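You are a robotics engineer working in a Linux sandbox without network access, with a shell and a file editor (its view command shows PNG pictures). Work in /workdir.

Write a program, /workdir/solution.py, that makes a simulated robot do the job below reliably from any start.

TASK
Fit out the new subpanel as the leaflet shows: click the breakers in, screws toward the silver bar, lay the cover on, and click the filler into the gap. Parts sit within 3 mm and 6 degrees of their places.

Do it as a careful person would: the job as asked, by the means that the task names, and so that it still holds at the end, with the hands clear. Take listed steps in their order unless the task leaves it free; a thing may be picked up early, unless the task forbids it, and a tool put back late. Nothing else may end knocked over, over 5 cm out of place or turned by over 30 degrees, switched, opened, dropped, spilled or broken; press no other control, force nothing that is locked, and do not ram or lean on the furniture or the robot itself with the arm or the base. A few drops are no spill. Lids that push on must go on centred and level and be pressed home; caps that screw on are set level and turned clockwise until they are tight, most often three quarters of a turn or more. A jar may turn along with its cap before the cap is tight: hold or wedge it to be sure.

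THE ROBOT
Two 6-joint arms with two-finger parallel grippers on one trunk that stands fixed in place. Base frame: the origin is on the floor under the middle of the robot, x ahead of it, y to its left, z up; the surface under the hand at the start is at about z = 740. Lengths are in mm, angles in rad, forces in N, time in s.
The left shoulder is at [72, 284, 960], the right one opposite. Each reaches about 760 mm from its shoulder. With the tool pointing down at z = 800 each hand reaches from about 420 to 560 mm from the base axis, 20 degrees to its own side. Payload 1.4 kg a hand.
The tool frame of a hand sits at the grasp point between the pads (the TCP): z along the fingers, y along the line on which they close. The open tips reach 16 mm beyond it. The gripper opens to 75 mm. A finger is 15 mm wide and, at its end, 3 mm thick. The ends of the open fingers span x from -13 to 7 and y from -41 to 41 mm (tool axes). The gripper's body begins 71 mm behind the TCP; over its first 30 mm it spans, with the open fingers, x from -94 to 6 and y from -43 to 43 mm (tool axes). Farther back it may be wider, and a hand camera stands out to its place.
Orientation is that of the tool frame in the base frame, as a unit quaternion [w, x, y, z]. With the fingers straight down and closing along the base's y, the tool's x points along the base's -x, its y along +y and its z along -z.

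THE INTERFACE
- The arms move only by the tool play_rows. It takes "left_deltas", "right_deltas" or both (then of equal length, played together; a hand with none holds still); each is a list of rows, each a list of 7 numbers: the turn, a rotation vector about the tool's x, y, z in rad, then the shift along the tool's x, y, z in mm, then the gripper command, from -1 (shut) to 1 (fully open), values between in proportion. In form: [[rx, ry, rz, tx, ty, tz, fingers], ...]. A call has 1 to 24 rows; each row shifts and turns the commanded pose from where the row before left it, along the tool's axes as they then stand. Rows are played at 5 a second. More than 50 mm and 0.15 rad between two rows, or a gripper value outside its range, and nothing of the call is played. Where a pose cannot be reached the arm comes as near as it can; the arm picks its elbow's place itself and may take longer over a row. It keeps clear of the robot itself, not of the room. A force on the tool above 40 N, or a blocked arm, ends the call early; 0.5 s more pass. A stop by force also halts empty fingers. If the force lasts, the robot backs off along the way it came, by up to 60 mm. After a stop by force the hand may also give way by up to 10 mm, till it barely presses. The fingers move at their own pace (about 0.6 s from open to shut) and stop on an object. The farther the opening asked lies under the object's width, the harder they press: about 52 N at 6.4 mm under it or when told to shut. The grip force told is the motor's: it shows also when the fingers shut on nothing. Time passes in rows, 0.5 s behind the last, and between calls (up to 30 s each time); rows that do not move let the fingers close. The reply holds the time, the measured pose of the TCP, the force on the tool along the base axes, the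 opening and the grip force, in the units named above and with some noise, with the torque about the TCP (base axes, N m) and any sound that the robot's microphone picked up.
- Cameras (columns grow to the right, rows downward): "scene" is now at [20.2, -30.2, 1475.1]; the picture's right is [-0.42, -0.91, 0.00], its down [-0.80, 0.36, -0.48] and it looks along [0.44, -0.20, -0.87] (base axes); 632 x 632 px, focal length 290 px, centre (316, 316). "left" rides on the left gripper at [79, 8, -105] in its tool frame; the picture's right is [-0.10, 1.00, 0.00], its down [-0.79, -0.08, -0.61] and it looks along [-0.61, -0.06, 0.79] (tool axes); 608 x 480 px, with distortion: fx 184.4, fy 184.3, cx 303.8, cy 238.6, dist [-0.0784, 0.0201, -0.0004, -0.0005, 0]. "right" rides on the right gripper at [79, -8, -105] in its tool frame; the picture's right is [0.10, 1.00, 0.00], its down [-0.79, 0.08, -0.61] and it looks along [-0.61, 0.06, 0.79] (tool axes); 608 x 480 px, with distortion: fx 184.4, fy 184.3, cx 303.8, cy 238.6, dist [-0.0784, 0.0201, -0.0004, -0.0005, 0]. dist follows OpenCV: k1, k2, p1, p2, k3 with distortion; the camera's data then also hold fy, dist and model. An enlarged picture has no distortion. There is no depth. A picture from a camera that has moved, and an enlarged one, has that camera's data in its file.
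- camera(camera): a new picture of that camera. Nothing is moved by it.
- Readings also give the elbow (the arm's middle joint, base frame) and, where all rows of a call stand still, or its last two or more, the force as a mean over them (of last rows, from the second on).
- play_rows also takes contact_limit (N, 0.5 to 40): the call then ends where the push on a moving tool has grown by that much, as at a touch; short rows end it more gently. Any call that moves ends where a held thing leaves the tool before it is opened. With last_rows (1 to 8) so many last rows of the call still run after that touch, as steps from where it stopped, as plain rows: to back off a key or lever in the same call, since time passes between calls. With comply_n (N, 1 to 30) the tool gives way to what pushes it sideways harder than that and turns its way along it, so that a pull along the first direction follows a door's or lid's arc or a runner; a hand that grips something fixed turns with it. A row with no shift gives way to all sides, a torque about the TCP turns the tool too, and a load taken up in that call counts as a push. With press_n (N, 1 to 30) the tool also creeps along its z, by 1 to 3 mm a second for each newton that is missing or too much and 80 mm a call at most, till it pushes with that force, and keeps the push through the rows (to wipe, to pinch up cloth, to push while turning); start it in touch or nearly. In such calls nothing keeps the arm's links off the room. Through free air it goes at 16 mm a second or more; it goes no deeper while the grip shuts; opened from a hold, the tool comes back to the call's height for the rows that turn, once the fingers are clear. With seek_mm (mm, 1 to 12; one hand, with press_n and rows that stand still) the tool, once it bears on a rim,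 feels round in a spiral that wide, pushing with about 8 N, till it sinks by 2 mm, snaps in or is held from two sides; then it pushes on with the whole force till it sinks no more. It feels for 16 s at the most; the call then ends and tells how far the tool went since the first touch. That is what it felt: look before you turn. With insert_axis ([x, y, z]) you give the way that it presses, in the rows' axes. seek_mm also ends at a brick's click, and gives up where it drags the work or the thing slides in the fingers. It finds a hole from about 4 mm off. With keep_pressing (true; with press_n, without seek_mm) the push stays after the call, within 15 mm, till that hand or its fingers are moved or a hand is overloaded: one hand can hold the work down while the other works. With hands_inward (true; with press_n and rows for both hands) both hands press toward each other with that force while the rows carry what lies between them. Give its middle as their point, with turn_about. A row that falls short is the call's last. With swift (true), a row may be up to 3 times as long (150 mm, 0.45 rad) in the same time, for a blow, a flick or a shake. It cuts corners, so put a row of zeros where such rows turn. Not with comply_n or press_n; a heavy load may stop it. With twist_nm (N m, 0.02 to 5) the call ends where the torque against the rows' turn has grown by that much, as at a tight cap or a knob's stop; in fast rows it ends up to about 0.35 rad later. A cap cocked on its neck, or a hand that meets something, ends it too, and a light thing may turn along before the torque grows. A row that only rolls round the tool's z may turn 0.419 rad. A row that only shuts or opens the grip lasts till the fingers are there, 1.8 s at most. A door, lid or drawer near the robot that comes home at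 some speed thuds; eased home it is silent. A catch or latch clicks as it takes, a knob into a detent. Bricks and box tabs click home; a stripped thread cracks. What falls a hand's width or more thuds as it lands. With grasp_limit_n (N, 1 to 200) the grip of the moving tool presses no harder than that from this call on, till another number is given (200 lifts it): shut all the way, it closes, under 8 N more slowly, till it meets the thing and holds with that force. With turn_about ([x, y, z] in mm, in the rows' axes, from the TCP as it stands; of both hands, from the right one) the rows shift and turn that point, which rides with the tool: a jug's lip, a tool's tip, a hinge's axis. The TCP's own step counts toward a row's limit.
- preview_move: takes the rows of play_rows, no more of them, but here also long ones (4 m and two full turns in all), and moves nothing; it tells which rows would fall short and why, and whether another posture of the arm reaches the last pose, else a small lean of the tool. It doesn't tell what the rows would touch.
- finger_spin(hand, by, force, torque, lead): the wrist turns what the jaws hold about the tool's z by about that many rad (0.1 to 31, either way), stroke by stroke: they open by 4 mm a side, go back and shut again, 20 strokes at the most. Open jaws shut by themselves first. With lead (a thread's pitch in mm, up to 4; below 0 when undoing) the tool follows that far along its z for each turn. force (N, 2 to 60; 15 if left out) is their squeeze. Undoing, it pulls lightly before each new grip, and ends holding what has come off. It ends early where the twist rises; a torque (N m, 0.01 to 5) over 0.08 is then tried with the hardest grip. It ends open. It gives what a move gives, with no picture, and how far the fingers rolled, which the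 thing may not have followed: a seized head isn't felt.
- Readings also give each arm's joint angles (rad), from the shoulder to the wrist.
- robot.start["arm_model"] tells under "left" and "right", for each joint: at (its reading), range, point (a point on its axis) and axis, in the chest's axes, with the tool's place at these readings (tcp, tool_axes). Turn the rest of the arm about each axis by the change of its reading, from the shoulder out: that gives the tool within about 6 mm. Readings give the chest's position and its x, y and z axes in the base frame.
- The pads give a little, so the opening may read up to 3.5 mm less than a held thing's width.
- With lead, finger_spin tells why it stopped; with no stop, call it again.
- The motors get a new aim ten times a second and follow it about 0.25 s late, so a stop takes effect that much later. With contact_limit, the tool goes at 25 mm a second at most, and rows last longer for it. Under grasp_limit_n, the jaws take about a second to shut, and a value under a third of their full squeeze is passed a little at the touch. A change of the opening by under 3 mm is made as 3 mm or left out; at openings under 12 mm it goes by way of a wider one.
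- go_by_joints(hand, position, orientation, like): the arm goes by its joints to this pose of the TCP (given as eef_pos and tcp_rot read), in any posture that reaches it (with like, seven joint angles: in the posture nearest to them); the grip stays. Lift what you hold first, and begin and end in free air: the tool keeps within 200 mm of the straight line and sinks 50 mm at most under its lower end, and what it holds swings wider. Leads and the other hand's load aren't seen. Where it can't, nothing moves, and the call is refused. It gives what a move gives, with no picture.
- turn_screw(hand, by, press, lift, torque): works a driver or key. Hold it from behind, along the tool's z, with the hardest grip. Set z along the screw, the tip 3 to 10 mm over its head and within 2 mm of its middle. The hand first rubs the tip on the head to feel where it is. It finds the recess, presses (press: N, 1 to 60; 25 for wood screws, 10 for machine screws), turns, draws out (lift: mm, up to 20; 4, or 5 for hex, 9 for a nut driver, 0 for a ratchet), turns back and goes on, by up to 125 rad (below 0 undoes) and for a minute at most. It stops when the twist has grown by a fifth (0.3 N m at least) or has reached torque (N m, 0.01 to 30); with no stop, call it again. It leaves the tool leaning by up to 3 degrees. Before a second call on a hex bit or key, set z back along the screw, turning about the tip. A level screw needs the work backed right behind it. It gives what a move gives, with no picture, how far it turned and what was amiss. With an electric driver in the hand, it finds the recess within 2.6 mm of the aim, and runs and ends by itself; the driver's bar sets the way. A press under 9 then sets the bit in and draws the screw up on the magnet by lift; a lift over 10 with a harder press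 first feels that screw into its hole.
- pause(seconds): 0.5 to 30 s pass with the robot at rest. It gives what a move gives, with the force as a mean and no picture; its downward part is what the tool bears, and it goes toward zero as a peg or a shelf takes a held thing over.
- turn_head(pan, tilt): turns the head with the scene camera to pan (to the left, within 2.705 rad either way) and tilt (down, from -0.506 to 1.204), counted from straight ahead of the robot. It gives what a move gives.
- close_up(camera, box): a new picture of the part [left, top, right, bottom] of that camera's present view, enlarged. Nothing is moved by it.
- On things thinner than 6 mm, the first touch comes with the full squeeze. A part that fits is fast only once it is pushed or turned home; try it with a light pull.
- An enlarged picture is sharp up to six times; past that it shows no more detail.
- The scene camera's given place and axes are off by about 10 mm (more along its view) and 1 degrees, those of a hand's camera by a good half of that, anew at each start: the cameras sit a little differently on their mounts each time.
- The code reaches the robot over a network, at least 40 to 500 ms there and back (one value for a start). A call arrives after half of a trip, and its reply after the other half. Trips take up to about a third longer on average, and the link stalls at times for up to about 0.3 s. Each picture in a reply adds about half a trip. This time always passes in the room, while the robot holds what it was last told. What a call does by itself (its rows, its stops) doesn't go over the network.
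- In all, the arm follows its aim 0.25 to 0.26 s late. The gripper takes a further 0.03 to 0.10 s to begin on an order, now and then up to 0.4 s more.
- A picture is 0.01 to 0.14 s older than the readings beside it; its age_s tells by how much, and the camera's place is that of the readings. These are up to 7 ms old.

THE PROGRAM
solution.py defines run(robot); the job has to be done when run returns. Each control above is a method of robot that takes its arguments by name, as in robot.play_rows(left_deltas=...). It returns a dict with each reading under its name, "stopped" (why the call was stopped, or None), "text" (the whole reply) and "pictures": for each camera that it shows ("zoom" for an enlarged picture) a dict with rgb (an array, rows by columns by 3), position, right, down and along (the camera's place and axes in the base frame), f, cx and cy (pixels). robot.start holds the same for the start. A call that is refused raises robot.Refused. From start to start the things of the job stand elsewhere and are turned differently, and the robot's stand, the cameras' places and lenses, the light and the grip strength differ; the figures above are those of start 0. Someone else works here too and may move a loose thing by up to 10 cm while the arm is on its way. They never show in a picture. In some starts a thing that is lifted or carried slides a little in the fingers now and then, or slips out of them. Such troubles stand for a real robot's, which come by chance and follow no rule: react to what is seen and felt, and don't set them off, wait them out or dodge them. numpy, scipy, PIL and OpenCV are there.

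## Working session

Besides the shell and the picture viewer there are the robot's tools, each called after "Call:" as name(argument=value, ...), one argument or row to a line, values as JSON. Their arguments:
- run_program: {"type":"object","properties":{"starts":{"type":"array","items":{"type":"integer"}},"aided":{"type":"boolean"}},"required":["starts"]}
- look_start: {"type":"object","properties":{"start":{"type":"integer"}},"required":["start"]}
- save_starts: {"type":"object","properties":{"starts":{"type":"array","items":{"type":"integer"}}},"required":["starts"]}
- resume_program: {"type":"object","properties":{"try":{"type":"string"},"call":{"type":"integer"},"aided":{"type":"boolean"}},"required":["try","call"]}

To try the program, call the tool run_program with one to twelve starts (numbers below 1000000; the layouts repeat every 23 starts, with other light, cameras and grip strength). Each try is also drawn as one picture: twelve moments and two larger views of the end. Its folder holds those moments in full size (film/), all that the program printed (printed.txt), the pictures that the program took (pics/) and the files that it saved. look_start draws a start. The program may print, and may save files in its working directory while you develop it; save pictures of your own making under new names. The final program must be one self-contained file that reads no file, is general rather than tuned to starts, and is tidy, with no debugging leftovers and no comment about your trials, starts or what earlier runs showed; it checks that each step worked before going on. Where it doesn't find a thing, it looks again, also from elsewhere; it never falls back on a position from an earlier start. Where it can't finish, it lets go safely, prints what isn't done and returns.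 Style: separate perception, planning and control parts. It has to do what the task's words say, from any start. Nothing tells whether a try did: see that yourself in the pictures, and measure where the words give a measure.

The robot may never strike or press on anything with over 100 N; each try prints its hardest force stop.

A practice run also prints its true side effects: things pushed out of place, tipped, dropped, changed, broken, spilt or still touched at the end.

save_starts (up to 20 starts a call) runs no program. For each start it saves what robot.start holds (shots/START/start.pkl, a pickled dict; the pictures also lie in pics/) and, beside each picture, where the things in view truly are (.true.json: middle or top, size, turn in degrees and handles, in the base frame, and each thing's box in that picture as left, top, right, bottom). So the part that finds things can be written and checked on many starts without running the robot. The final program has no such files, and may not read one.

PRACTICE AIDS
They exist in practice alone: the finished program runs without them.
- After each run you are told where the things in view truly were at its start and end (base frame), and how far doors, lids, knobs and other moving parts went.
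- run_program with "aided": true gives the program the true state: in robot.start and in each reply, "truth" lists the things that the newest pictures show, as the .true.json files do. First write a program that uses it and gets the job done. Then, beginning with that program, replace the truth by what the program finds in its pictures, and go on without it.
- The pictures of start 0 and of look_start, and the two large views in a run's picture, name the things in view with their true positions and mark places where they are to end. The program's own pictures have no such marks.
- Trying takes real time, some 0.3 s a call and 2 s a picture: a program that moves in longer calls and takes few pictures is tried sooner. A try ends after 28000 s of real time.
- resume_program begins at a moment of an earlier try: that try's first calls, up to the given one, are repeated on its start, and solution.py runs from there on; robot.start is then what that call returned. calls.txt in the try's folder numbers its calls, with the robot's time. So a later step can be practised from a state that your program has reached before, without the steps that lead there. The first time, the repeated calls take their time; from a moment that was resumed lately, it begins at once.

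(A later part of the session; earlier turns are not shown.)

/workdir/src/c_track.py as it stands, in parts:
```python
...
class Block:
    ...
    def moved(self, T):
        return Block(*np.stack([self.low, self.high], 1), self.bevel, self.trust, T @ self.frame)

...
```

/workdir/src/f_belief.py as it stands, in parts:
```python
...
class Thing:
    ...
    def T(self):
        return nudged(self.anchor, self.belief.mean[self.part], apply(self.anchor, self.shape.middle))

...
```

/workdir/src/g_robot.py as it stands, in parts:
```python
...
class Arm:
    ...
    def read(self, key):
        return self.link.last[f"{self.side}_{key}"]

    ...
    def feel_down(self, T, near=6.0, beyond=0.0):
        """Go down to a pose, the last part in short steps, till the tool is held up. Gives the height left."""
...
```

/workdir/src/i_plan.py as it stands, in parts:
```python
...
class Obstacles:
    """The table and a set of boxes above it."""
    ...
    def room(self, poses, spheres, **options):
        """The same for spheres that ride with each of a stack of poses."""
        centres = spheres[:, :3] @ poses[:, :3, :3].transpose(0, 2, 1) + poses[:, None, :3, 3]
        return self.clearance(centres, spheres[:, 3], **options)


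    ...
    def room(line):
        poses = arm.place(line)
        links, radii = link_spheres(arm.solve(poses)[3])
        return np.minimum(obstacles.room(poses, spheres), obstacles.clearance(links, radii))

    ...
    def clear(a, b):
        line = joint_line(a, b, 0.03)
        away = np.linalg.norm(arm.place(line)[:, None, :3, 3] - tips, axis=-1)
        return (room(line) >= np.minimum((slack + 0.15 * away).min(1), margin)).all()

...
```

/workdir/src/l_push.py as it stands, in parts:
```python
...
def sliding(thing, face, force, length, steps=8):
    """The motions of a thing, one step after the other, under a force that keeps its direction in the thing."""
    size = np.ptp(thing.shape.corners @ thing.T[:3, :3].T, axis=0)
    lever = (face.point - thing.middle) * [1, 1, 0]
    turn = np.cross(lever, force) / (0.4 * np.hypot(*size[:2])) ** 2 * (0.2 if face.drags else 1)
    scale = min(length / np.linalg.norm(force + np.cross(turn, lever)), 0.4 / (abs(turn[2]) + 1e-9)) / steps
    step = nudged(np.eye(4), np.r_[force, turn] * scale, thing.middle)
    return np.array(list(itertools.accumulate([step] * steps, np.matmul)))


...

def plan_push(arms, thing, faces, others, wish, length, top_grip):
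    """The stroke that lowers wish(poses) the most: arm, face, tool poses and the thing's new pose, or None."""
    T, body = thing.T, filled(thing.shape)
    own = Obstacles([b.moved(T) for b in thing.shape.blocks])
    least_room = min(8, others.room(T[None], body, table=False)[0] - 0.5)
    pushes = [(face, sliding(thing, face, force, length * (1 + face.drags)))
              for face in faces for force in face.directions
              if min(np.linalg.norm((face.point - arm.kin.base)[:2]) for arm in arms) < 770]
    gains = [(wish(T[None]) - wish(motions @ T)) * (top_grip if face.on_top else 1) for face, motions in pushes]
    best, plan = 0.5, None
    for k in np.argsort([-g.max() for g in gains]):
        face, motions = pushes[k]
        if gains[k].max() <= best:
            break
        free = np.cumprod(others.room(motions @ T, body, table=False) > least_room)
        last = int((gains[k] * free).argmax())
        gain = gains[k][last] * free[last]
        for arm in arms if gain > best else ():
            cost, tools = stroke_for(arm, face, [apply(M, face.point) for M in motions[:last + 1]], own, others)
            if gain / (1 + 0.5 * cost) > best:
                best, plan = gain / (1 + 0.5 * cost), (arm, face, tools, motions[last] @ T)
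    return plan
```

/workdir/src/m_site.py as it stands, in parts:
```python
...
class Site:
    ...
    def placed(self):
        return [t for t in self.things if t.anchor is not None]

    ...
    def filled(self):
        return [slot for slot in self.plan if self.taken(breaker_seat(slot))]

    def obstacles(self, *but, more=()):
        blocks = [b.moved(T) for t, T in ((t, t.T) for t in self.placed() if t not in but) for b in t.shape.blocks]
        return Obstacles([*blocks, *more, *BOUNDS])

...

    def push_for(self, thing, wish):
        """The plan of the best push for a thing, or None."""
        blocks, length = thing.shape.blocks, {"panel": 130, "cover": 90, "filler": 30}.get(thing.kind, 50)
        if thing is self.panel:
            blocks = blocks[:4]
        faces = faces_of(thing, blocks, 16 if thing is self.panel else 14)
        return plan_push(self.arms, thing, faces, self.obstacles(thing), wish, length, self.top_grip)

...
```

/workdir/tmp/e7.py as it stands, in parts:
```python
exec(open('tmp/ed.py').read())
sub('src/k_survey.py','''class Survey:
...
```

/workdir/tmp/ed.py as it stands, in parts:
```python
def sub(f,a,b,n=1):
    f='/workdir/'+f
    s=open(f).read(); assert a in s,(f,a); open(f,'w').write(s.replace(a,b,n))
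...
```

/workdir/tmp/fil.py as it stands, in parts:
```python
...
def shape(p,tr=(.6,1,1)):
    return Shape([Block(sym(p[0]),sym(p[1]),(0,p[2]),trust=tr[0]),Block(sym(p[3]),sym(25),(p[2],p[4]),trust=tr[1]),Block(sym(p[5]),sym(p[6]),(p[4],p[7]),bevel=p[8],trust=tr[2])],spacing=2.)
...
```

```bash
cd /workdir && cat src/n_skills.py
```

```text
# ======================================================================================
# Control: what the hands do. Each skill ends in free air, also when it fails.
# ======================================================================================

class Hands:
    def __init__(self, link, site, eyes):
        self.link, self.site, self.eyes, self.arms = link, site, eyes, site.arms
        self.rng, self.parked = np.random.default_rng(0), {}

    def holder(self):
        return next((arm for arm in self.arms if arm.load is not None), None)

    def travel(self, arm, goal, onward=()):
        """Go round everything to a pose, and straight on from there."""
        spheres = hand_spheres(max(arm.opening, arm.read("finger_gap")))
        if arm.load is not None:
            body = filled(arm.load.shape)
            spheres = np.concatenate([spheres, np.column_stack([apply(arm.hold, body[:, :3]), body[:, 3]])])
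        self.parked.pop(arm, None)
        for detours in range(3):
            path = find_path(arm, self.site.obstacles(), spheres, goal, self.rng, 2 * detours)
            if path is None:
                break
            for k in range(0, len(path), 12):
                arm.follow(path[k:k + 12])
            if gap(arm.pose(), goal)[0] < 35:
                arm.settle(goal, 2.5, 1.5)
                return arm.follow(onward, 12)
        raise Setback(f"no free way for the {arm.side} hand")

    def park(self, arm, swing=80.0):
        if self.parked.get(arm) != swing:
            R = rot_z(swing if arm.side == "left" else -swing)
            self.travel(arm, pose(R @ DOWN, arm.kin.base * [1, 1, 0] + R @ [240, 0, 1000]))
            self.parked[arm] = swing

    def make_way(self, arm):
        for other in self.arms:
            if other is not arm and other not in self.parked:
                self.park(other)

    def highest(self, arm, T, height):
        """The pose as high over T as the arm gets, up to a height."""
        poses = np.array([raised(T, h) for h in np.linspace(height, 0, 7)])
        _, reach, turn, _ = arm.solve(poses)
        return poses[np.argmax((reach > 3) & (turn > 0.04))]

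    def hover(self, arm, T, height):
        self.make_way(arm)
        self.travel(arm, self.highest(arm, T, height))

    def lookout(self, arm, point):
        """A pose from which the hand's camera has a point of the table in sight, clear of the fingers; or None."""
        turns = [rot_z(heading(point - arm.kin.base)) @ rot_y(-tilt) @ DOWN for tilt in range(0, 61, 10)]
        poses = np.array([pose(R, point - R @ (arm.mount[:3, 3] + distance * unit([-0.15, 0, 1])))
                          for distance in range(320, 900, 60) for R in turns])
        _, reach, turn, _ = arm.solve(poses)
        good = (reach > 10) & (turn > 0.25) & (self.site.obstacles().room(poses, hand_spheres(OPEN), cap=60) > 50)
        return poses[good.argmax()] if good.any() else None

    def view(self, arm, point):
        lookout = self.lookout(arm, point)
        if lookout is None:
            raise Setback(f"the {arm.side} hand gets no view of the table")
        arm.opening = OPEN
        self.hover(arm, lookout, 0)

    def find(self, arm, thing, view=None):
        view = self.eyes.look(arm, thing, view)
        if view is None:
            if thing is not self.site.panel and thing is not self.site.cover:
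                thing.lose(thing.middle)
            raise Setback(f"the {thing.kind} is not where it was")
        return view

    def find_load(self, arm, view=None):
        if self.eyes.look_in_hand(arm, view) is None:
            arm.still(3)
            if self.eyes.look_in_hand(arm, None, 4.0) is None:
                raise Setback(f"cannot make out how the {arm.load.kind} sits in the hand")

    def calibrate(self, arm):
        """Learn the camera's place on the hand and the arm's errors, by looking at the panel."""
        found = False
        for offset in ([-80, 60, 0], [40, -60, 0]):
            self.view(arm, self.site.panel.middle + offset)
            found = found or calibrate_mount(arm)
            self.find(arm, self.site.panel)

    def close_in(self, arm, tool, grasp):
        """Bring the open fingers the last bit of the way to tool(), and shut them."""
        arm.settle(tool(16), 1.0, 1.0)
        if arm.follow([tool()], 5, contact_limit=20):
            raise Setback("the fingers met something on the way in")
        arm.settle(tool())
        arm.set_opening(0)
        if not grasp.narrowest < arm.read("finger_gap") < grasp.width + 1.5:
            raise Setback("the fingers missed their hold")

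    def pick(self, arm, part, grasp):
        """Pick a part up, unless a closer look shows that the grasp does not suit."""
        tool = lambda back=0.0: backed(part.T @ grasp.T, back)
        arm.opening, planned = grasp.opening, part.T
        suits = lambda: (gap(planned, part.T)[1] < 45
                         and workable(arm, self.site.obstacles_beside(part), tool(), arm.opening))
        self.hover(arm, tool(BACK_OFF), 50)
        part.loosen(5, 4)
        self.find(arm, part)
        if not suits():
            return
        self.travel(arm, tool(BACK_OFF), [tool(16)])
        try:
            self.find(arm, part)
            if not suits():
                return arm.follow([backed(arm.pose(), BACK_OFF)], 12)
            self.close_in(arm, tool, grasp)
        except Setback:
            grasp.penalty += 0.3
            self.let_go(arm, grasp)
            raise
        arm.load, arm.grasp, arm.hold, part.anchor = part, grasp, inv(grasp.T), None
        arm.shift(25 * EZ, 8)
        self.find_load(arm)
        if part.astray:
            arm.follow([self.highest(arm, arm.pose(), 70)], 8)

    def let_go(self, arm, grasp):
        arm.load = None
        arm.set_opening(grasp.opening)
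        clear = raised(arm.pose(), 7)
        arm.follow([clear, backed(clear, BACK_OFF - 5)], 7)

    def let_down(self, arm, place):
        """Lower the load till it touches the table, and let go of it. Gives the pose that it had then."""
        tool = lambda: place @ inv(arm.hold)
        self.hover(arm, raised(tool(), 25), 0)
        self.find_load(arm)
        arm.follow([raised(tool(), 10)], 8)
        arm.settle(raised(tool(), 10), 1.5, 1.0)
        if arm.feel_down(tool(), 4, 12) > 9:
            arm.shift(30 * EZ)
            raise Setback(f"something is under the {arm.load.kind}")
        arm.bear(1.5)
        reached = arm.pose() @ arm.hold
        arm.load.lose(apply(reached, arm.load.shape.middle))
        self.let_go(arm, arm.grasp)
        return reached

    def set_down(self, arm, place):
        part, reached = arm.load, self.let_down(arm, place)
        part.put(shifted(place, (reached - place)[:3, 3] * [1, 1, 0]), 5, 4)
        self.find(arm, part)

    def shove_along(self, arm, start, way):
        if arm.feel_down(start, 10) > 4:
            raise Setback("the fingers do not get down beside what they are to push")
        for part in np.array_split(way, -(-len(way) // 3)):
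            arm.follow(part, 8)
        arm.settle(way[-1], 2.0, 2.0)
        arm.bear(0)
        arm.bear(0)
        arm.shift(5 * unit((start - way[-1])[:3, 3]))

    def drag_along(self, arm, start, way, press=7.0):
        if not -15 < arm.feel_down(start, 0, 16) < 2:
            raise Setback("the fingers do not come down on what they are to drag")
        height = arm.pose()[2, 3]
        for T in [arm.pose()] * 3 + way + way[-1:]:
            here = arm.pose()[2, 3]
            if here < height - 8:
                break
            arm.follow([raised(T, here - T[2, 3] - 0.55 * (press - arm.read("force")[2]))], 8)
        arm.relax()

    def push(self, thing, arm, drags, tools, expected):
        """Slide a thing with the shut fingers along some tool poses. Gives False if it no longer lies as planned."""
        planned = thing.T
        arm.opening = 0.0
        as_planned = lambda: np.all(np.less(gap(planned, thing.T), 20))
        self.hover(arm, tools[0], 30)
        thing.loosen(4, 3)
        self.find(arm, thing)
        if as_planned():
            self.travel(arm, thing.T @ inv(planned) @ tools[0])
            self.find(arm, thing)
        if not as_planned():
            return False
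        start, *way = thing.T @ inv(planned) @ np.array(tools[1:])
        expected = thing.T @ inv(planned) @ expected
        arm.follow([raised(start, 22)], 8)
        arm.settle(raised(start, 22), 1.0, 1.0)
        try:
            if drags:
                self.drag_along(arm, start, way)
            else:
                self.shove_along(arm, start, way)
        finally:
            arm.shift(45 * EZ)
        thing.put(blend(thing.T, expected, 0.8), 6 + 0.25 * gap(thing.T, expected)[0], 10)
        self.view(arm, thing.middle)
        self.find(arm, thing)
        return True

    def sight(self, arm, seat):
        """Find the panel round a seat, and the load, in one picture."""
        corners = arm.load.shape.corners
        points = np.concatenate([apply(self.site.panel.T @ seat, corners), apply(arm.pose() @ arm.hold, corners)])
        self.find_load(arm, self.find(arm, self.site.panel, self.eyes.shoot(arm, points, 40)))

    def lower_into(self, arm, seat, stages, beyond=0.0):
        """Lower the load by stages of (offset along the row, height), with a look at each. Gives the height left."""
        panel = self.site.panel
        tool = lambda aside, height: panel.T @ shifted(seat, [aside, 0, height]) @ inv(arm.hold)
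        self.hover(arm, tool(*stages[0]), 0)
        panel.loosen(3, 2)
        self.find(arm, panel)
        self.find_load(arm)
        for (_, height), (aside, lower) in zip(stages, stages[1:]):
            arm.settle(tool(aside, height), 0.5, 0.3)
            left = arm.feel_down(tool(aside, lower), *((0, 0) if lower else (height, beyond)))
            if left > 3.5 or not lower:
                return left + lower
            arm.settle(tool(aside, lower), 1.0, 0.5, 1)
            self.sight(arm, seat)

    def press_home(self, arm, clicks, most=36.0):
        """Push down till more clicks than some count have been heard, then take the push away."""
        for force in [*np.arange(6, most, 2.5), most, most]:
            if self.link.clicks > clicks:
                break
            arm.bear(force)
        arm.relax()

    def resists_pull(self, arm):
        height = arm.pose()[2, 3]
        for _ in range(4):
            arm.bear(-7)
            if arm.pose()[2, 3] > height + 4:
                return False
        arm.relax()
        return True

    def install(self, arm, seat, stages, clicks):
        """Put the load in its seat and let go. Retries aim off along the line of sight, which is judged worst."""
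        part, panel = arm.load, self.site.panel
        height = lambda: (inv(panel.T @ seat) @ arm.pose() @ arm.hold)[2, 3]
        nearer = unit((seat @ inv(arm.hold) @ arm.mount)[:3, 2] * [-1, -1, 0]) * [1.2, 2.5, 0]
        for aim in (0, 1, -1, 0, 1.8):
            before = self.link.clicks
            try:
                left = self.lower_into(arm, shifted(seat, aim * nearer), stages, 0 if clicks else 6)
                if clicks and left < 8:
                    self.press_home(arm, before)
                    home = self.link.clicks > before or self.resists_pull(arm)
                else:
                    arm.bear(1.5)
                    home = not clicks and left < 3
                if home:
                    self.site.attach(part, seat)
                    return self.let_go(arm, arm.grasp)
            finally:
                if arm.load is not None and height() < stages[0][1] - 5:
                    arm.shift((stages[0][1] - height()) * EZ, 8)
        arm.grasp.penalty += 1.0
        raise Setback(f"the {part.kind} does not go into its seat")

    def press_again(self, arm, grasp, seat):
        """Take hold of a part in its seat and push it home once more."""
        panel = self.site.panel
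        tool = lambda back=0.0: backed(panel.T @ seat @ grasp.T, back)
        arm.opening = grasp.opening
        self.hover(arm, tool(BACK_OFF), 30)
        panel.loosen(3, 2)
        self.find(arm, panel)
        self.travel(arm, tool(BACK_OFF), [tool(16)])
        try:
            self.find(arm, panel)
            self.close_in(arm, tool, grasp)
            self.press_home(arm, self.link.clicks, 28)
        finally:
            self.let_go(arm, grasp)
```

```bash
cd /workdir && cat src/o_job.py; grep -n "def feel_down" -A32 src/g_robot.py; grep -n "def filled" -A16 src/*.py; grep -n "class Obstacles" -A50 src/*.py | cut -d- -f3- | head -70
```

```text
# ======================================================================================
# The job
# ======================================================================================

class Job:
    TRIES_PER_STEP, SETBACKS_IN_ALL = 7, 36
    SEARCH_POINTS = cells((650, 370), (-150, 150, -450, 450))

    def __init__(self, robot):
        self.link, belief = Link(robot), Belief()
        self.head, self.arms = Head(self.link, belief), [Arm(self.link, belief, side) for side in ("left", "right")]
        self.site = Site(belief, self.arms)
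        self.eyes = Eyes(belief, self.site.things)
        self.hands = Hands(self.link, self.site, self.eyes)
        self.stale, self.setbacks, self.tries = True, 0, 0
        self.record, self.panel_judged, self.slots = None, None, []

    def missing(self):
        held = [arm.load for arm in self.arms]
        return [t for t in self.site.things if t.anchor is None and t not in held]

    def fallen(self):
        return [t for t in self.site.placed() if t.astray]

    def viewer(self, point):
        """Bring the handiest hand's camera to bear on a point. Gives its arm, or None if neither can see it."""
        for arm in sorted(self.arms, key=lambda a: (a.load is not None, np.linalg.norm(point - a.kin.base))):
            if self.hands.lookout(arm, point) is not None:
                if arm.load is not None:
                    self.put_away(arm)
                self.hands.view(arm, point)
                return arm
        return None

    def search(self, survey):
        """Find the small things that are missing, and check doubtful finds from close by."""
        missing = self.missing()
        doubtful = survey.find_small(missing)
        for thing in doubtful if self.tries < 2 else [t for t in missing if t.anchor is not None]:
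            arm = self.viewer(thing.middle)
            if arm is None or self.eyes.look(arm, thing, least=0.53) is None:
                thing.lose()

    def look_near(self, point):
        """Search round a point of the table with a hand's camera."""
        point = np.r_[point[:2], TABLE]
        arm = self.viewer(point)
        if arm is not None:
            self.search(Survey.of_spot(self.eyes, arm, point))

    def look_for_fallen(self, thing, plan):
        """Search for a thing that does not lie flat on the table, where a plan view differs from the one on record."""
        site = self.site
        change = Change(self.record, Record(plan, site.placed()), site.panel)
        seats = [site.panel.T @ seat @ end for part, seat in site.seats() if part.shape is thing.shape
                 for end in (np.eye(4), HALF_TURN)]
        for spot in change.spots(thing.lost_near, thing.shape.size):
            self.park_hands()
            picture = self.head.close_up(padded(spot[None], thing.shape.size))
            solids = self.eyes.screens(self.head, picture, thing)
            finds = Hunt(picture, change, spot, thing, solids, site.room_to_lie(thing)).finds(seats)
            if finds:
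                thing.put(finds[0][1], astray=True)
                arm = self.viewer(thing.middle)
                if arm is not None:
                    self.eyes.look(arm, site.panel)
                    view = self.eyes.choose(arm, thing, finds)
                    if view and self.eyes.look(self.head, thing, picture) and self.eyes.look(arm, thing, view):
                        return
                thing.lose()

    def park_hands(self):
        for arm in self.arms:
            self.hands.park(arm, (80, 80, 100)[self.tries % 3])

    def read_leaflet(self):
        """Learn what goes in each slot: with the head's camera, or else with a hand's."""
        leaflet = self.site.leaflet
        drawing = padded(apply(leaflet.T, DRAWING), 15)
        plan = read_plan(self.head.close_up(drawing), leaflet.T)
        arm = None if plan else self.viewer(drawing.mean(0))
        if arm is not None and self.eyes.look(arm, leaflet):
            plan = read_plan(self.eyes.shoot(arm, drawing, 15), leaflet.T)
        if not plan:
            leaflet.lose(leaflet.middle)
            raise Setback("cannot read the leaflet")
        self.site.take_plan(plan)

    def look_round(self):
        """Take the hands out of the way and find out where everything is."""
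        site = self.site
        lost = lambda: [t for t in self.missing() if t.lost_near is not None]
        self.park_hands()
        survey = Survey.of_table(self.eyes, self.head, self.arms)
        for thing in site.placed():
            thing.loosen(4, 3)
            hidden = thing is site.panel and site.cover in lost() + self.fallen()
            if not survey.confirm(thing) and not hidden:
                thing.lose(thing.middle)
        sheets = sheet_places(self.head.overview(), site.leaflet.shape) if site.leaflet in self.missing() else []
        for T in sheets[:1]:
            survey.erase(apply(T, site.leaflet.shape.corners))
        for thing in (site.panel, site.cover):
            if thing in self.missing():
                survey.find_large(thing)
        survey.find_leaflet(site.leaflet, sheets)
        if site.cover in lost() and site.panel.anchor is not None and self.record:
            self.look_for_fallen(site.cover, survey.view)
        if not {site.leaflet, site.panel, site.cover} & {*self.missing()}:
            if not site.plan:
                self.read_leaflet()
            self.search(survey)
            for thing in lost() if self.record else ():
                self.look_for_fallen(thing, survey.view)
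            for point in [t.lost_near for t in lost()] + self.SEARCH_POINTS:
                if self.missing():
                    self.look_near(point)
        if lost() or {site.leaflet, site.panel, site.cover} & {*self.missing()}:
            raise Setback("not found: " + ", ".join(t.kind for t in self.missing()))
        if not self.fallen():
            self.record = Record(survey.view, site.placed())
        self.stale = False

    def attempt(self, step, *arguments):
        """Do a step, with a new look at the table after each setback. Gives whether it was done."""
        for self.tries in range(self.TRIES_PER_STEP):
            if self.setbacks >= self.SETBACKS_IN_ALL:
                break
            try:
                if self.stale:
                    self.look_round()
                step(*arguments)
                return True
            except Setback as setback:
                print("Setback:", setback)
                self.stale, self.setbacks = True, self.setbacks + 1
        return False

    def prepare(self):
        for arm in self.arms:
            self.hands.calibrate(arm)
        self.site.mark_spots()

    def shove(self, thing, wish):
        """Slide a thing one stroke, if any helps, and note how well it follows a finger that presses on its top."""
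        plan, start = self.site.push_for(thing, wish), thing.middle
        if plan is None:
            return False
        arm, face, tools, expected = plan
        if self.hands.push(thing, arm, face.drags, tools, expected) and face.on_top:
            share = np.linalg.norm(thing.middle - start) / np.linalg.norm(apply(expected, thing.shape.middle) - start)
            self.site.top_grip = np.clip(share ** 2, 0.05, 0.5)
        return True

    def put_away(self, arm, keep_free=()):
        """Set the load down at the handiest free place: flat if the hold allows, else so that it tips flat."""
        site, part = self.site, arm.load
        router, obstacles = site.router(part), site.obstacles(more=keep_free)
        steps = router.route(router.holding(arm), np.zeros(len(router.holds)), obstacles, 1)[1]
        if steps:
            return self.hands.set_down(arm, steps[0][1])
        place = None if part is site.cover else site.leaning_place(arm, part, arm.grasp, arm.hold, obstacles)[1]
        if place is None:
            raise Setback(f"no place to set the {part.kind} down")
        self.hands.let_down(arm, place)
        self.look_near(part.lost_near)
        if part.anchor is None:
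            self.look_round()

    def take_up(self, parts, goal, keep_free=(), set_downs=0):
        """Pick up the handiest of some like parts, or else slide one to where it is handier."""
        site, router, plans = self.site, self.site.router(parts[0]), []
        parts = [p for p in parts if p.anchor is not None]
        if not parts:
            raise Setback("the next part is not to be seen")
        for part in parts:
            among = [part.astray or not grasp.makeshift for _, grasp in router.holds]
            start = router.costs_at(part.T, site.obstacles_beside(part), among=among)
            cost, steps = router.route(start, goal, site.obstacles(part, more=keep_free), set_downs)
            if steps:
                plans.append((cost, *router.holds[steps[0][0]], part))
            elif site.lies_oddly(part):
                plans.append((*site.odd_hold(part), part))
        cost, arm, grasp, part = min(plans, key=lambda plan: plan[0], default=(np.inf, None, None, None))
        if np.isfinite(cost):
            return self.hands.pick(arm, part, grasp)
        wishes = {p: site.toward_hands(p) for p in parts if not p.astray}
        if not any(self.shove(p, wishes[p]) for p in sorted(wishes, key=lambda p: wishes[p](p.T[None])[0])):
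            for part in set(parts) - set(wishes):
                part.lose(part.middle)
            raise Setback(f"cannot get a good hold of the {parts[0].kind}")

    def fetch(self, kind, seat):
        """Get a part of some kind into a hold that suits a seat, and fallen ones out of the way. Gives the arm."""
        site = self.site
        for _ in range(30):
            self.make_panel_handy()
            if not self.fallen() and not self.record.shows(site.panel):
                self.look_round()
            site.sort_breakers()
            parts, target, arm = site.loose(kind), site.panel.T @ seat, self.hands.holder()
            router, fallen = site.router(parts[0]), self.fallen()
            goal = router.costs_at(target, site.obstacles(*fallen), 80 if isinstance(parts[0], Breaker) else 55)
            if arm is None:
                if fallen and fallen[0] not in parts:
                    self.take_up(fallen[:1], np.zeros(len(site.router(fallen[0]).holds)), set_downs=1)
                else:
                    self.take_up(fallen[:1] or parts, goal)
                continue
            steps = []
            if arm.load in parts and not fallen:
                direct = workable(arm, site.obstacles(), target @ inv(arm.hold), arm.grasp.width + 6)
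                steps = router.route(router.holding(arm), goal, site.obstacles(), 0 if direct else 1)[1]
            if not steps:
                self.put_away(arm)
            elif steps[0][1] is None:
                return arm
            else:
                self.hands.set_down(arm, steps[0][1])
        raise Setback(f"cannot get a good hold of the {kind}")

    def make_panel_handy(self):
        """Slide the panel to where its seats are in easy reach, unless it still stands as it was left."""
        site = self.site
        if self.panel_judged is not None and np.all(np.less(gap(self.panel_judged, site.panel.T), (25, 8))):
            return
        goal = site.handy_panel_pose()
        for _ in range(20):
            if gap(goal, site.panel.T)[0] < 18:
                break
            lane, things = site.in_the_way(goal)
            arm = self.hands.holder()
            if arm is not None:
                self.put_away(arm, lane)
            elif things:
                self.take_up(things[:1], np.zeros(len(site.router(things[0]).holds)), lane, 1)
            elif not self.shove(site.panel, site.toward_pose(goal)):
                break
        self.panel_judged = site.panel.T

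    def press_again(self, part, seat):
        router = self.site.router(part)
        costs = router.costs_at(self.site.panel.T @ seat, self.site.obstacles_round(seat))
        if np.isfinite(costs).any():
            self.hands.press_again(*router.holds[costs.argmin()], seat)

    def fit(self, kind, seat, stages, clicks=True):
        if not self.site.taken(seat):
            self.hands.install(self.fetch(kind, seat), seat, stages, clicks)

    def fit_breaker(self, slot):
        away = sum(np.sign(slot - other) for other in self.site.filled() if abs(other - slot) < 1.6)
        stages = [(4 * away, 85), (4 * away, 42), (2.5 * away, 16), (1.2 * away, 0)]
        self.fit(self.site.plan[slot], breaker_seat(slot), stages)

    def secure(self):
        """If fewer clicks hold than there should be, press the parts again, the latest first."""
        clicked = [(part, seat) for part, seat in self.site.seated if part is not self.site.cover]
        for part, seat in reversed(clicked):
            if self.link.clicks < len(clicked) and (part is self.site.filler or self.site.cover in self.site.things):
                self.press_again(part, seat)
        self.link.clicks = len(clicked)

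    def lay_cover(self):
        self.fit("cover", COVER_SEAT, [(0, 56), (0, 37), (0, 18), (0, 0)], clicks=False)

    def fit_filler(self):
        self.fit("filler", filler_seat(self.site.gap_slot), [(0, 52), (0, 24), (0, 13), (0, 0)])

    def clear_hands(self):
        arm = self.hands.holder()
        if arm is not None:
            self.put_away(arm)
        for arm in self.arms:
            self.hands.park(arm)

    def choose_order(self):
        self.slots = self.site.slot_order()

    def assemble(self):
        site = self.site
        if not self.attempt(self.prepare):
            return
        self.attempt(self.make_panel_handy)
        self.attempt(self.choose_order)
        for slot in 2 * self.slots:
            if slot not in site.filled() and self.attempt(self.fit_breaker, slot):
                self.attempt(self.secure)
        if len(site.filled()) == len(site.plan) and self.attempt(self.lay_cover) and self.attempt(self.fit_filler):
            self.attempt(self.secure)

    def undone(self):
        site = self.site
        breakers = [f"the {kind} breaker in slot {int(slot)}"
                    for slot, kind in site.plan.items() if slot not in site.filled()]
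        others = [f"the {part.kind}" for part in (site.cover, site.filler) if part in site.things]
        return (breakers if site.plan else ["all breakers"]) + others

    def run(self):
        self.assemble()
        self.stale, self.setbacks = False, 0
        self.attempt(self.clear_hands)
        undone = ", ".join(self.undone())
        print(f"Not done, still to go in: {undone}." if undone else "The subpanel is fitted out.")


def run(robot):
    Job(robot).run()
201:    def feel_down(self, T, near=6.0, beyond=0.0):
202-        """Go down to a pose, the last part in short steps, till the tool is held up. Gives the height left."""
203-        height = lambda: self.pose()[2, 3] - T[2, 3]
204-        free = np.clip(self.read("force")[2], -2, 1)
205-        if height() > near + 4:
206-            self.follow([raised(T, near)], 5, contact_limit=22)
207-        for _ in range(30):
208-            if self.read("force")[2] > free + 7.5 or height() < 1 - beyond:
209-                break
210-            self.follow([raised(T, max(height() - 3.5, -beyond))])
211-        return height()
212-
213-    def bear(self, force):
214-        """Change the command toward a push straight down through the load, and no other force or torque."""
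215-        T, J = self.pose(), self.kin.jacobian(self.joints())
216-        lever = np.zeros(3) if self.load is None else T[:3, :3] @ apply(self.hold, self.load.shape.middle)
217-        wanted = force * np.r_[EZ, np.cross(lever, EZ)]
218-        felt = np.r_[self.read("force"), 1000 * np.array(self.read("wrist_torque"))]
219-        self.follow([nudged(T, 0.8 * J @ (self.SOFTNESS * (J.T @ (felt - wanted))), T[:3, 3])], 15, 3)
220-
221-    def relax(self):
222-        """Take all push away, so that the tool does not spring when it lets go."""
223-        self.bear(0)
224-        for _ in range(4):
225-            self.bear(-1)
226-            if abs(self.read("force")[2] + 1) < 2:
227-                break
228-
229-    def set_opening(self, opening):
230-        self.opening = opening
231-        self.still(3)
src/i_plan.py:34:def filled(shape, size=14.0):
src/i_plan.py-35-    """Spheres that fill a shape's blocks."""
src/i_plan.py-36-    spheres = []
src/i_plan.py-37-    for block in shape.blocks:
src/i_plan.py-38-        radius = min(block.half.min(), size / 2)
src/i_plan.py-39-        lines = [np.linspace(radius - h, h - radius, 1 + int(np.ceil(2 * (h - radius) / size))) for h in block.half]
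src/i_plan.py-40-        grid = np.stack(np.meshgrid(*lines), -1).reshape(-1, 3)
src/i_plan.py-41-        spheres.append(np.column_stack([block.middle + grid @ block.axes.T, np.full(len(grid), radius)]))
src/i_plan.py-42-    return np.concatenate(spheres)
src/i_plan.py-43-
src/i_plan.py-44-
src/i_plan.py-45-def joint_line(a, b, step=0.06):
src/i_plan.py-46-    return a + np.linspace(0, 1, 2 + int(np.abs(b - a).max() / step))[:, None] * (b - a)
src/i_plan.py-47-
src/i_plan.py-48-
src/i_plan.py-49-def find_path(arm, obstacles, spheres, goal, rng, skip=0, margin=14.0):
src/i_plan.py-50-    """Tool poses along straight lines in joint space to the goal, or None. The most direct routes may be skipped."""
--
src/m_site.py:62:    def filled(self):
src/m_site.py-63-        return [slot for slot in self.plan if self.taken(breaker_seat(slot))]
src/m_site.py-64-
src/m_site.py-65-    def obstacles(self, *but, more=()):
src/m_site.py-66-        blocks = [b.moved(T) for t, T in ((t, t.T) for t in self.placed() if t not in but) for b in t.shape.blocks]
src/m_site.py-67-        return Obstacles([*blocks, *more, *BOUNDS])
src/m_site.py-68-
src/m_site.py-69-    def obstacles_beside(self, part):
src/m_site.py-70-        """The obstacles to picking a part up. What a fallen one lies on cannot reach up into it, so it gets leeway."""
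src/m_site.py-71-        blocks = [b.moved(t.T) for t in self.placed() if t is not part for b in t.shape.blocks]
src/m_site.py-72-        leeway = pose(None, -EZ * part.astray * (25.0 if part is self.cover else 2.5))
src/m_site.py-73-        return Obstacles([*(b.moved(leeway) for b in blocks), *BOUNDS])
src/m_site.py-74-
src/m_site.py-75-    def obstacles_round(self, seat):
src/m_site.py-76-        """The obstacles without the part in a seat."""
src/m_site.py-77-        blocks = [b.moved(self.panel.T) for b in self.panel.shape.blocks if not np.allclose(b.frame, seat)]
src/m_site.py-78-        return self.obstacles(self.panel, more=blocks)
src/i_plan.py:5:class Obstacles:
    """The table and a set of boxes above it."""

    def __init__(self, blocks):
        self.middles, self.halves, self.axes = (
            np.array([getattr(b, key) for b in blocks], np.float32) for key in ("middle", "half", "axes"))
        self.reach = np.einsum("bij,bj->bi", np.abs(self.axes), self.halves)

    def clearance(self, centres, radii, cap=30.0, table=True):
        """For each row of spheres the least room left, up to the cap."""
        room = np.full(centres.shape[:2], cap, np.float32)
        if table:
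            room = np.minimum(room, centres[..., 2] - radii - TABLE)
        flat, room = centres.reshape(-1, 3).astype(np.float32), room.reshape(-1)
        radii = np.broadcast_to(radii, centres.shape[:2]).reshape(-1)
        low, high = (flat - radii[:, None]).min(0) - cap, (flat + radii[:, None]).max(0) + cap
        for k in np.flatnonzero(((self.middles + self.reach > low) & (self.middles - self.reach < high)).all(1)):
            d = np.abs((flat - self.middles[k]) @ self.axes[k]) - self.halves[k]
            outside = np.maximum(d, 0)
            depth = np.sqrt(np.einsum("pi,pi->p", outside, outside)) + np.minimum(d.max(1), 0)
            room = np.minimum(room, depth - radii)
        return room.reshape(centres.shape[:2]).min(1)

    def room(self, poses, spheres, **options):
        """The same for spheres that ride with each of a stack of poses."""
        centres = spheres[:, :3] @ poses[:, :3, :3].transpose(0, 2, 1) + poses[:, None, :3, 3]
        return self.clearance(centres, spheres[:, 3], **options)


def filled(shape, size=14.0):
    """Spheres that fill a shape's blocks."""
    spheres = []
    for block in shape.blocks:
        radius = min(block.half.min(), size / 2)
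        lines = [np.linspace(radius - h, h - radius, 1 + int(np.ceil(2 * (h - radius) / size))) for h in block.half]
        grid = np.stack(np.meshgrid(*lines), -1).reshape(-1, 3)
        spheres.append(np.column_stack([block.middle + grid @ block.axes.T, np.full(len(grid), radius)]))
    return np.concatenate(spheres)


def joint_line(a, b, step=0.06):
    return a + np.linspace(0, 1, 2 + int(np.abs(b - a).max() / step))[:, None] * (b - a)


def find_path(arm, obstacles, spheres, goal, rng, skip=0, margin=14.0):
    """Tool poses along straight lines in joint space to the goal, or None. The most direct routes may be skipped."""
    start, end = arm.solve(np.array([arm.pose(), goal]))[0]

    def room(line):
        poses = arm.place(line)
        links, radii = link_spheres(arm.solve(poses)[3])
```

```bash
cd /workdir && cat tmp/far2.py; cat tmp/ck.py; ls runs | tail -8; grep -n "def cover_shape" -A22 src/d_parts.py; cat runs/064_start19/log.txt | head -120
```

```text
exec(open('tmp/ck.py').read())
job=ck('054_start29/ck_lay_cover.pkl'); site=job.site; arm=job.arms[0]; cover=site.cover; B=arm.base_shift()
cases=[(798,340,-80),(788,448,-102),(776,146,-95),(805,345,-90),(815,345,-90),(800,420,-90),(805,345,90),(805,345,0),(805,345,180),(805,345,-60),(805,345,-120)] if len(sys.argv)<2 else eval(sys.argv[1])
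for x,y,h in cases:
    cover.put(pose(rot_z(h),[x+B[0],y+B[1],740]),1,1); out=[]
    for k in range(6):
        t0=time.time(); router=site.router(cover)
        goal=router.costs_at(site.panel.T@COVER_SEAT,site.obstacles(),55); among=[not g.makeshift for _,g in router.holds]
        if router.route(router.costs_at(cover.T,site.obstacles_beside(cover),among=among),goal,site.obstacles(cover),0)[1]: out.append('OK'); break
        p=site.push_for(cover,site.toward_hands(cover))
        if p is None: out.append('NONE'); break
        a,face,tools,exp=p; R=tools[1][:3,:3]; cover.put(exp,1,1)
        out.append('%s%s e%.0f %s->%s %.0f (%.0fs)'%('drag' if face.drags else 'push',a.side[0],np.degrees(np.arcsin(-R[2,2])),(face.point[:2]-B[:2]).round().astype(int).tolist(),(exp[:2,3]-B[:2]).round().astype(int).tolist(),heading(exp[:3,0]),time.time()-t0))
    print((x,y,h),' | '.join(out),flush=True)
import types,sys,pickle
exec(open('/workdir/tmp/lib.py').read())
m=types.ModuleType('sol'); m.__dict__.update(globals()); sys.modules['sol']=m
def ck(p):
    job,_=pickle.load(open('/workdir/runs/'+p,'rb')); job.site.routers.clear(); job.site.all_holds.clear(); return job
Site.top_grip=0.5
061_start2
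062_start16
062_start17
062_start2
063_start16
064_start16
064_start19
064_start5
75:def cover_shape():
76-    """Laid out like the panel beneath it."""
77-    X, near, far, wall, plate, top = 131.4, -8.9, 39.4, 1.5, 9.5, 21.3
78-    blocks = [Block(sym(157), (-105, near + wall), (0, plate)), Block(sym(157), (far - wall, 105), (0, plate)),
79-              Block((-157, wall - X), sym(105), (0, plate)), Block((X - wall, 157), sym(105), (0, plate)),
80-              Block(sym(X), (near, near + wall), (plate, top)), Block(sym(X), (far - wall, far), (plate, top)),
81-              Block((-X, wall - X), (near, far), (plate, top)), Block((X - wall, X), (near, far), (plate, top))]
82-    return Shape(blocks, patch(sym(86), (-89, -27), plate + 0.1, tint=(1, 0.6, -1.5), trust=1.5), 5.0)
83-
84-
85-def filler_shape():
86-    return Shape([Block(sym(12.4), sym(20.9), (0, 10), bevel=(1, 1, 0), trust=0.6),
87-                  Block(sym(12.4), sym(25), (10, 11.7)),
88-                  Block(sym(6), sym(12.8), (11.7, 19.7), bevel=0.3, trust=0.5)], spacing=2.0)
89-
90-
91-def leaflet_shape():
92-    """The sheet lies in the plane z = 0, with its stand behind it."""
93-    return Shape([Block(sym(213), (0, 305), (-100, 0), trust=0)], patch(sym(213), (0, 305), 0.1, tint=(1, 1, 1)), 6.0)
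94-
95-
96-def finger_outline(opening):
97-    """The fingers' outline as the hand's own camera sees it, in the tool frame."""
[12 9]     look head panel #0 sc 0.73 least 0.73 merit 0.73 moved [ 1.3 -0.1 -7. ] 0.3deg   
[12 9]     look head cover #0 sc 0.68 least 0.68 merit 0.66 moved [ 0.1  0.1 -3.5] 0.0deg   
[14 9]     look head leaflet #1 sc 0.96 least 0.96 merit 0.95 moved [19.1 -5.8 -0.5] 2.9deg   
[16 9]     look head fifteen #1 sc 0.83 least 0.83 merit 0.83 moved [-0.2  0.1 -0.1] 0.1deg sure 0.2 0.20  
[16 9]     look head ground fault #1 sc 0.82 least 0.82 merit 0.82 moved [ 0.1  0.  -0. ] 0.1deg sure 0.3 0.32  
[16 9]     look head fifteen #1 sc 0.78 least 0.78 merit 0.78 moved [-0.1  0.  -0.4] 0.2deg sure 0.4 0.28  
[16 9]     look head double #1 sc 0.76 least 0.76 merit 0.75 moved [-0.2 -0.2 -0.2] 0.2deg sure 0.1 0.25  
[16 9]     look head fifteen #1 sc 0.73 least 0.73 merit 0.73 moved [ 0.2 -0.4  0. ] 0.1deg sure 0.3 0.23  
[16 9]     look head twenty #1 sc 0.70 least 0.70 merit 0.70 moved [ 0.1 -0.2 -0.2] 0.2deg sure 0.4 0.40  
[16 9]     look head twenty #1 sc 0.71 least 0.71 merit 0.71 moved [-0.3  0.1 -0.1] 0.2deg sure 0.4 0.25  
[16 9]     look head twenty #1 sc 0.70 least 0.70 merit 0.70 moved [-0.3 -0.  -0. ] 0.1deg sure 0.4 0.13  
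[16 9]     look head filler #1 sc 0.75 least 0.75 merit 0.75 moved [-0.  0. -0.] 0.0deg   
[16 9]   survey [('lea', [896, -138]), ('pan', [612, -59]), ('cov', [818, 331]), ('fil', [512, -423]), ('dou', [546, 348]), ('twe', [502, -332]), ('fif', [582, -288]), ('gro', [549, 213]), ('twe', [332, 237]), ('fif', [381, -518]), ('fif', [319, -331]), ('twe', [420, 104])]
[20 42]   mount left True [ 5.1  0.3 -5.4] 0.6
[21 42]     look left panel #2 sc 0.69 least 0.69 merit 0.67 moved [-21.2  21.6  -9.5] 4.4deg   
[23 45]     look left panel #3 sc 0.67 least 0.67 merit 0.66 moved [-1.3  0.1 -2.1] 0.5deg   
[30 63]   mount right True [-6.3 -0.1  7.2] 0.4
[31 63]     look right panel #4 sc 0.74 least 0.74 merit 0.71 moved [-6.1 18.   9.1] 2.7deg   
[33 67]     look right panel #5 sc 0.78 least 0.78 merit 0.77 moved [ 0.8 -1.2 -1.8] 0.6deg   
[33 67]   drag left cover [812.2 339.6 750.6] -> [642.2 364.9 750.6] at [108.   -1.7  28.1]
[41 90]     look left cover #6 sc 0.67 least 0.67 merit 0.66 moved [-3.8  2.8  1.4] 0.6deg   
[44 93]     look left cover #7 sc 0.61 least 0.61 merit 0.61 moved [-0.1 -0.1 -0.9] 0.1deg   
[46 96]        at [759.6 244.6 770.1] [-0.4, -1.4, 0.9]
[47 97]        at [761.6 244.6 765.3] [-5.6, 0.7, 2.3]
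[48 98]        at [760.3 243.9 762.3] [1.3, 0.2, 0.8]
[49 99]        at [759.4 244.7 758.4] [-2.2, -0.2, 1.7]
[50 100]        at [761.1 244.9 757.6] [-4.3, 1.0, 2.8]
[51 100]        at [762.3 244.  756.3] [-10.5, 0.6, 5.0]
[52 101]        at [762.6 245.1 755.9] [-8.7, 1.1, 4.9]
[53 102]        at [762.  243.9 755.9] [-5.9, 0.8, 4.2]
[54 103]        at [762.3 244.9 755.8] [-3.2, -0.3, 3.3]
[55 104]        at [761.4 245.  755.3] [2.6, -1.7, 3.9]
[56 105]        at [761.3 244.7 754.9] [0.5, -0.5, 4.7]
[57 106]        at [761.2 244.8 753.8] [-9.6, 0.5, 8.8]
[57 106]     feel left -14.4 [-9.6, 0.5, 8.8]
[58 107]        at [761.9 244.7 754.3] [-4.1, 0.4, 6.0]
[59 108]        at [761.9 244.6 754.3] [0.9, -1.2, 7.1]
[60 108]        at [761.2 244.8 755.3] [7.4, -2.4, 1.6]
[61 110]        at [738.3 247.8 755.3] [6.0, -0.9, 2.5]
[62 111]        at [713.1 251.9 755. ] [6.4, 0.0, 3.2]
[63 113]        at [692. 257. 755.] [5.8, -1.4, 3.1]
[64 114]        at [668.6 257.9 755.1] [5.8, -0.3, 2.3]
[65 115]        at [647.8 261.8 755.1] [4.8, -1.5, 2.8]
[66 116]        at [627.3 263.7 756.4] [6.8, -1.1, 1.5]
[67 118]        at [605.  268.6 758.2] [2.9, -1.9, 2.6]
[68 119]        at [582.3 272.9 759.1] [5.0, -1.7, 4.0]
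[69 120]        at [581.3 273.7 758.4] [2.4, -3.8, 6.2]
[70 121]        at [583.1 272.4 759.3] [-4.1, -2.0, 5.4]
[70 121]       bear 0.0 [-4.1, -2.0, 5.4] [-0.01, -0.12, -0.03] 
[71 122]        at [583.1 271.8 759.7] [1.0, -1.0, 2.0]
[71 122]       bear -1.0 [1.0, -1.0, 2.0] [-0.05, -0.04, -0.06] 
[72 123]        at [583.6 271.6 760.1] [-2.9, -0.9, 3.8]
[72 123]       bear -1.0 [-2.9, -0.9, 3.8] [-0.03, 0.02, 0.02] 
[73 124]        at [582.9 271.3 761.3] [1.8, -0.6, 0.2]
[73 124]       bear -1.0 [1.8, -0.6, 0.2] [0.01, 0.08, -0.05] 
[77 131]     look left cover #8 sc 0.56 least 0.51 merit 0.54 moved [  0.4 -17.7  -2.2] 20.0deg   
[77 131]   pushed to [674.8 341.1 750.7] -140
[77 131]   drag left cover [674.8 341.1 750.7] -> [587.3 355.8 750.7] at [-106.3   47.9   28.9]
[81 144]     look left cover #9 sc 0.54 least 0.54 merit 0.53 moved [-1.1  6.  -1.2] 0.4deg   
[83 145]     look left cover #10 sc 0.52 least 0.52 merit 0.51 moved [ 1.7 -0.7 -1.9] 0.5deg   
[88 151]        at [786.3 377.4 770.7] [-4.7, -0.7, 2.3]
[89 152]        at [786.6 377.4 767.3] [-8.9, -2.0, 3.3]
[90 153]        at [787.8 377.  765.6] [-6.0, -1.5, 2.7]
[91 154]        at [786.7 377.9 762.7] [7.4, 0.9, -2.1]
[92 155]        at [787.6 377.2 762.8] [8.5, 1.6, -2.5]
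[93 156]        at [787.6 377.2 761.1] [-1.7, 0.1, 3.0]
[94 156]        at [787.4 377.  760.7] [0.8, -0.2, 3.4]
[95 157]        at [787.8 376.4 760.8] [5.0, 0.5, 0.4]
[96 158]        at [787.7 376.5 760.4] [-1.0, 0.1, 2.7]
[97 159]        at [787.4 377.2 759.5] [-4.6, -1.0, 5.1]
[98 160]        at [787.4 377.3 758.8] [-4.8, -0.1, 7.2]
[99 161]        at [788.5 377.5 758.3] [-7.3, -1.7, 8.2]
[100 162]        at [787.9 376.6 758.3] [-5.6, -1.1, 7.1]
[101 163]        at [787.9 377.6 759.3] [10.8, 1.5, 0.3]
[102 164]        at [787.8 377.3 757.9] [0.4, 0.9, 6.2]
[103 164]        at [787.8 377.5 758.4] [8.2, 1.5, 3.6]
[104 165]        at [787.2 377.1 757.3] [-1.3, -1.1, 7.8]
[105 166]        at [787.4 377.1 756. ] [-3.3, 0.1, 9.8]
[105 166]     feel left -12.9 [-3.3, 0.1, 9.8]
[106 167]        at [787.5 377.2 756.3] [-1.7, 0.1, 9.7]
[107 168]        at [787.6 377.  756.3] [-5.8, -1.3, 10.7]
[108 169]        at [787.8 378.  757.1] [2.3, 0.9, 6.2]
[109 170]        at [762.5 379.2 758.9] [6.9, 0.7, 5.0]
[110 172]        at [740.4 384.5 761.4] [9.2, -1.1, 1.9]
[111 173]        at [713.5 390.1 753.6] [6.2, -0.9, 4.1]
[112 174]        at [696.3 393.9 755.4] [5.5, -1.0, 4.8]
[113 175]        at [696.2 394.2 754.3] [-0.6, -1.2, 8.6]
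[114 176]        at [697.6 394.6 756.4] [-5.6, -2.5, 6.1]
[114 176]       bear 0.0 [-5.6, -2.5, 6.1] [0.08, -0.06, 0.06] 
[115 177]        at [698.6 393.1 757.3] [1.8, 1.1, 1.3]
[115 177]       bear -1.0 [1.8, 1.1, 1.3] [0.01, 0.13, -0.05] 
[116 178]        at [698.7 394.4 758.8] [0.6, 0.5, -2.1]
[116 178]       bear -1.0 [0.6, 0.5, -2.1] [-0.01, -0.06, 0.01] 
[121 185]     look left cover #11 sc 0.57 least 0.57 merit 0.56 moved [36.6 -9.2 -2.9] 2.4deg   
[121 185]   pushed to [638.9 345.9 750.7] -136
```

```bash
cd /workdir && python - <<'P'
exec(open('tmp/ed.py').read())
sub('l_push','''    turn = np.cross(lever, force) / (0.4 * np.hypot(*size[:2])) ** 2 * (0.2 if face.drags else 1)
''','''    freedom = 0.2 if face.drags and thing.kind != "cover" else 1
    turn = freedom * np.cross(lever, force) / (0.4 * np.hypot(*size[:2])) ** 2
''')
sub('l_push','''def plan_push(arms, thing, faces, others, wish, length, top_grip):''','''def plan_push(arms, thing, faces, others, clear, wish, length, top_grip):''')
sub('l_push','''    T, body = thing.T, filled(thing.shape)
    own = Obstacles([b.moved(T) for b in thing.shape.blocks])
    least_room = min(8, others.room(T[None], body, table=False)[0] - 0.5)
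    pushes = [(face, sliding(thing, face, force, length * (1 + face.drags)))
''','''    T = thing.T
    own = Obstacles([b.moved(T) for b in thing.shape.blocks])
    pushes = [(face, sliding(thing, face, force, min(length * (1 + face.drags), 130)))
''')
sub('l_push','''        free = np.cumprod(others.room(motions @ T, body, table=False) > least_room)
''','''        free = np.cumprod(clear(motions @ T))
''')
sub('m_site','''    def push_for(self, thing, wish):''','''    def clear_to_slide(self, thing):
        """Tells at which of a stack of poses a thing keeps off the others, or is no closer to them than now."""
        body = filled(thing.shape)
        others = [Obstacles([b.moved(t.T) for b in t.shape.blocks]) for t in self.placed() if t is not thing]
        rooms = lambda poses: np.array([other.room(poses, body, table=False) for other in others])
        least = np.minimum(rooms(thing.T[None]) - 0.5, 8)
        return lambda poses: (rooms(poses) > least).all(0)

    def push_for(self, thing, wish):''')
sub('m_site','''        return plan_push(self.arms, thing, faces, self.obstacles(thing), wish, length, self.top_grip)''','''        others, clear = self.obstacles(thing), self.clear_to_slide(thing)
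        return plan_push(self.arms, thing, faces, others, clear, wish, length, self.top_grip)''')
sub('n_skills','''if not -15 < arm.feel_down(start, 0, 16) < 2:''','''if not -20 < arm.feel_down(start, 0, 21) < 2:''')
P
cat tmp/ed.py; grep -n "plan_push\|push_for" tmp/dev.py; time python tmp/far2.py
```

```text
def sub(f,a,b,n=1):
    f='/workdir/'+f
    s=open(f).read(); assert a in s,(f,a); open(f,'w').write(s.replace(a,b,n))
def between(f,a,b,new):
    f='/workdir/'+f
    s=open(f).read(); i=s.index(a); j=len(s) if b is None else s.index(b,i+1); open(f,'w').write(s[:i]+new+s[j:])
(798, 340, -80) dragl e25 [783, 380]->[624, 305] -77 (1s) | dragl e25 [648, 376]->[466, 379] -73 (1s) | OK
(788, 448, -102) dragl e20 [772, 408]->[611, 426] -104 (0s) | OK
(776, 146, -95) dragl e20 [772, 189]->[599, 157] -92 (0s) | dragl e31 [684, -3]->[540, 325] -89 (6s) | OK
(805, 345, -90) dragl e20 [798, 282]->[631, 352] -96 (0s) | dragl e25 [675, 390]->[454, 365] -92 (1s) | OK
(815, 345, -90) dragl e20 [808, 282]->[641, 352] -96 (0s) | dragl e31 [752, 407]->[467, 363] -91 (1s) | OK
(800, 420, -90) dragl e20 [793, 357]->[626, 427] -96 (0s) | dragl e20 [627, 512]->[456, 436] -89 (1s) | OK
(805, 345, 90) dragl e20 [767, 303]->[628, 350] 86 (0s) | dragl e25 [628, 219]->[471, 372] 77 (1s) | OK
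(805, 345, 0) dragl e20 [675, 347]->[625, 345] 0 (0s) | OK
(805, 345, 180) dragl e20 [675, 349]->[625, 345] -180 (0s) | OK
(805, 345, -60) dragl e20 [778, 378]->[629, 311] -58 (0s) | OK
(805, 345, -120) dragl e20 [788, 330]->[628, 377] -121 (0s) | dragl e31 [763, 398]->[453, 408] -119 (1s) | OKTraceback (most recent call last):
  File "<stdin>", line 2, in <module>
  File "<string>", line 3, in sub
FileNotFoundError: [Errno 2] No such file or directory: '/workdir/l_push'

real	0m20.292s
user	0m20.244s
sys	0m0.135s
```

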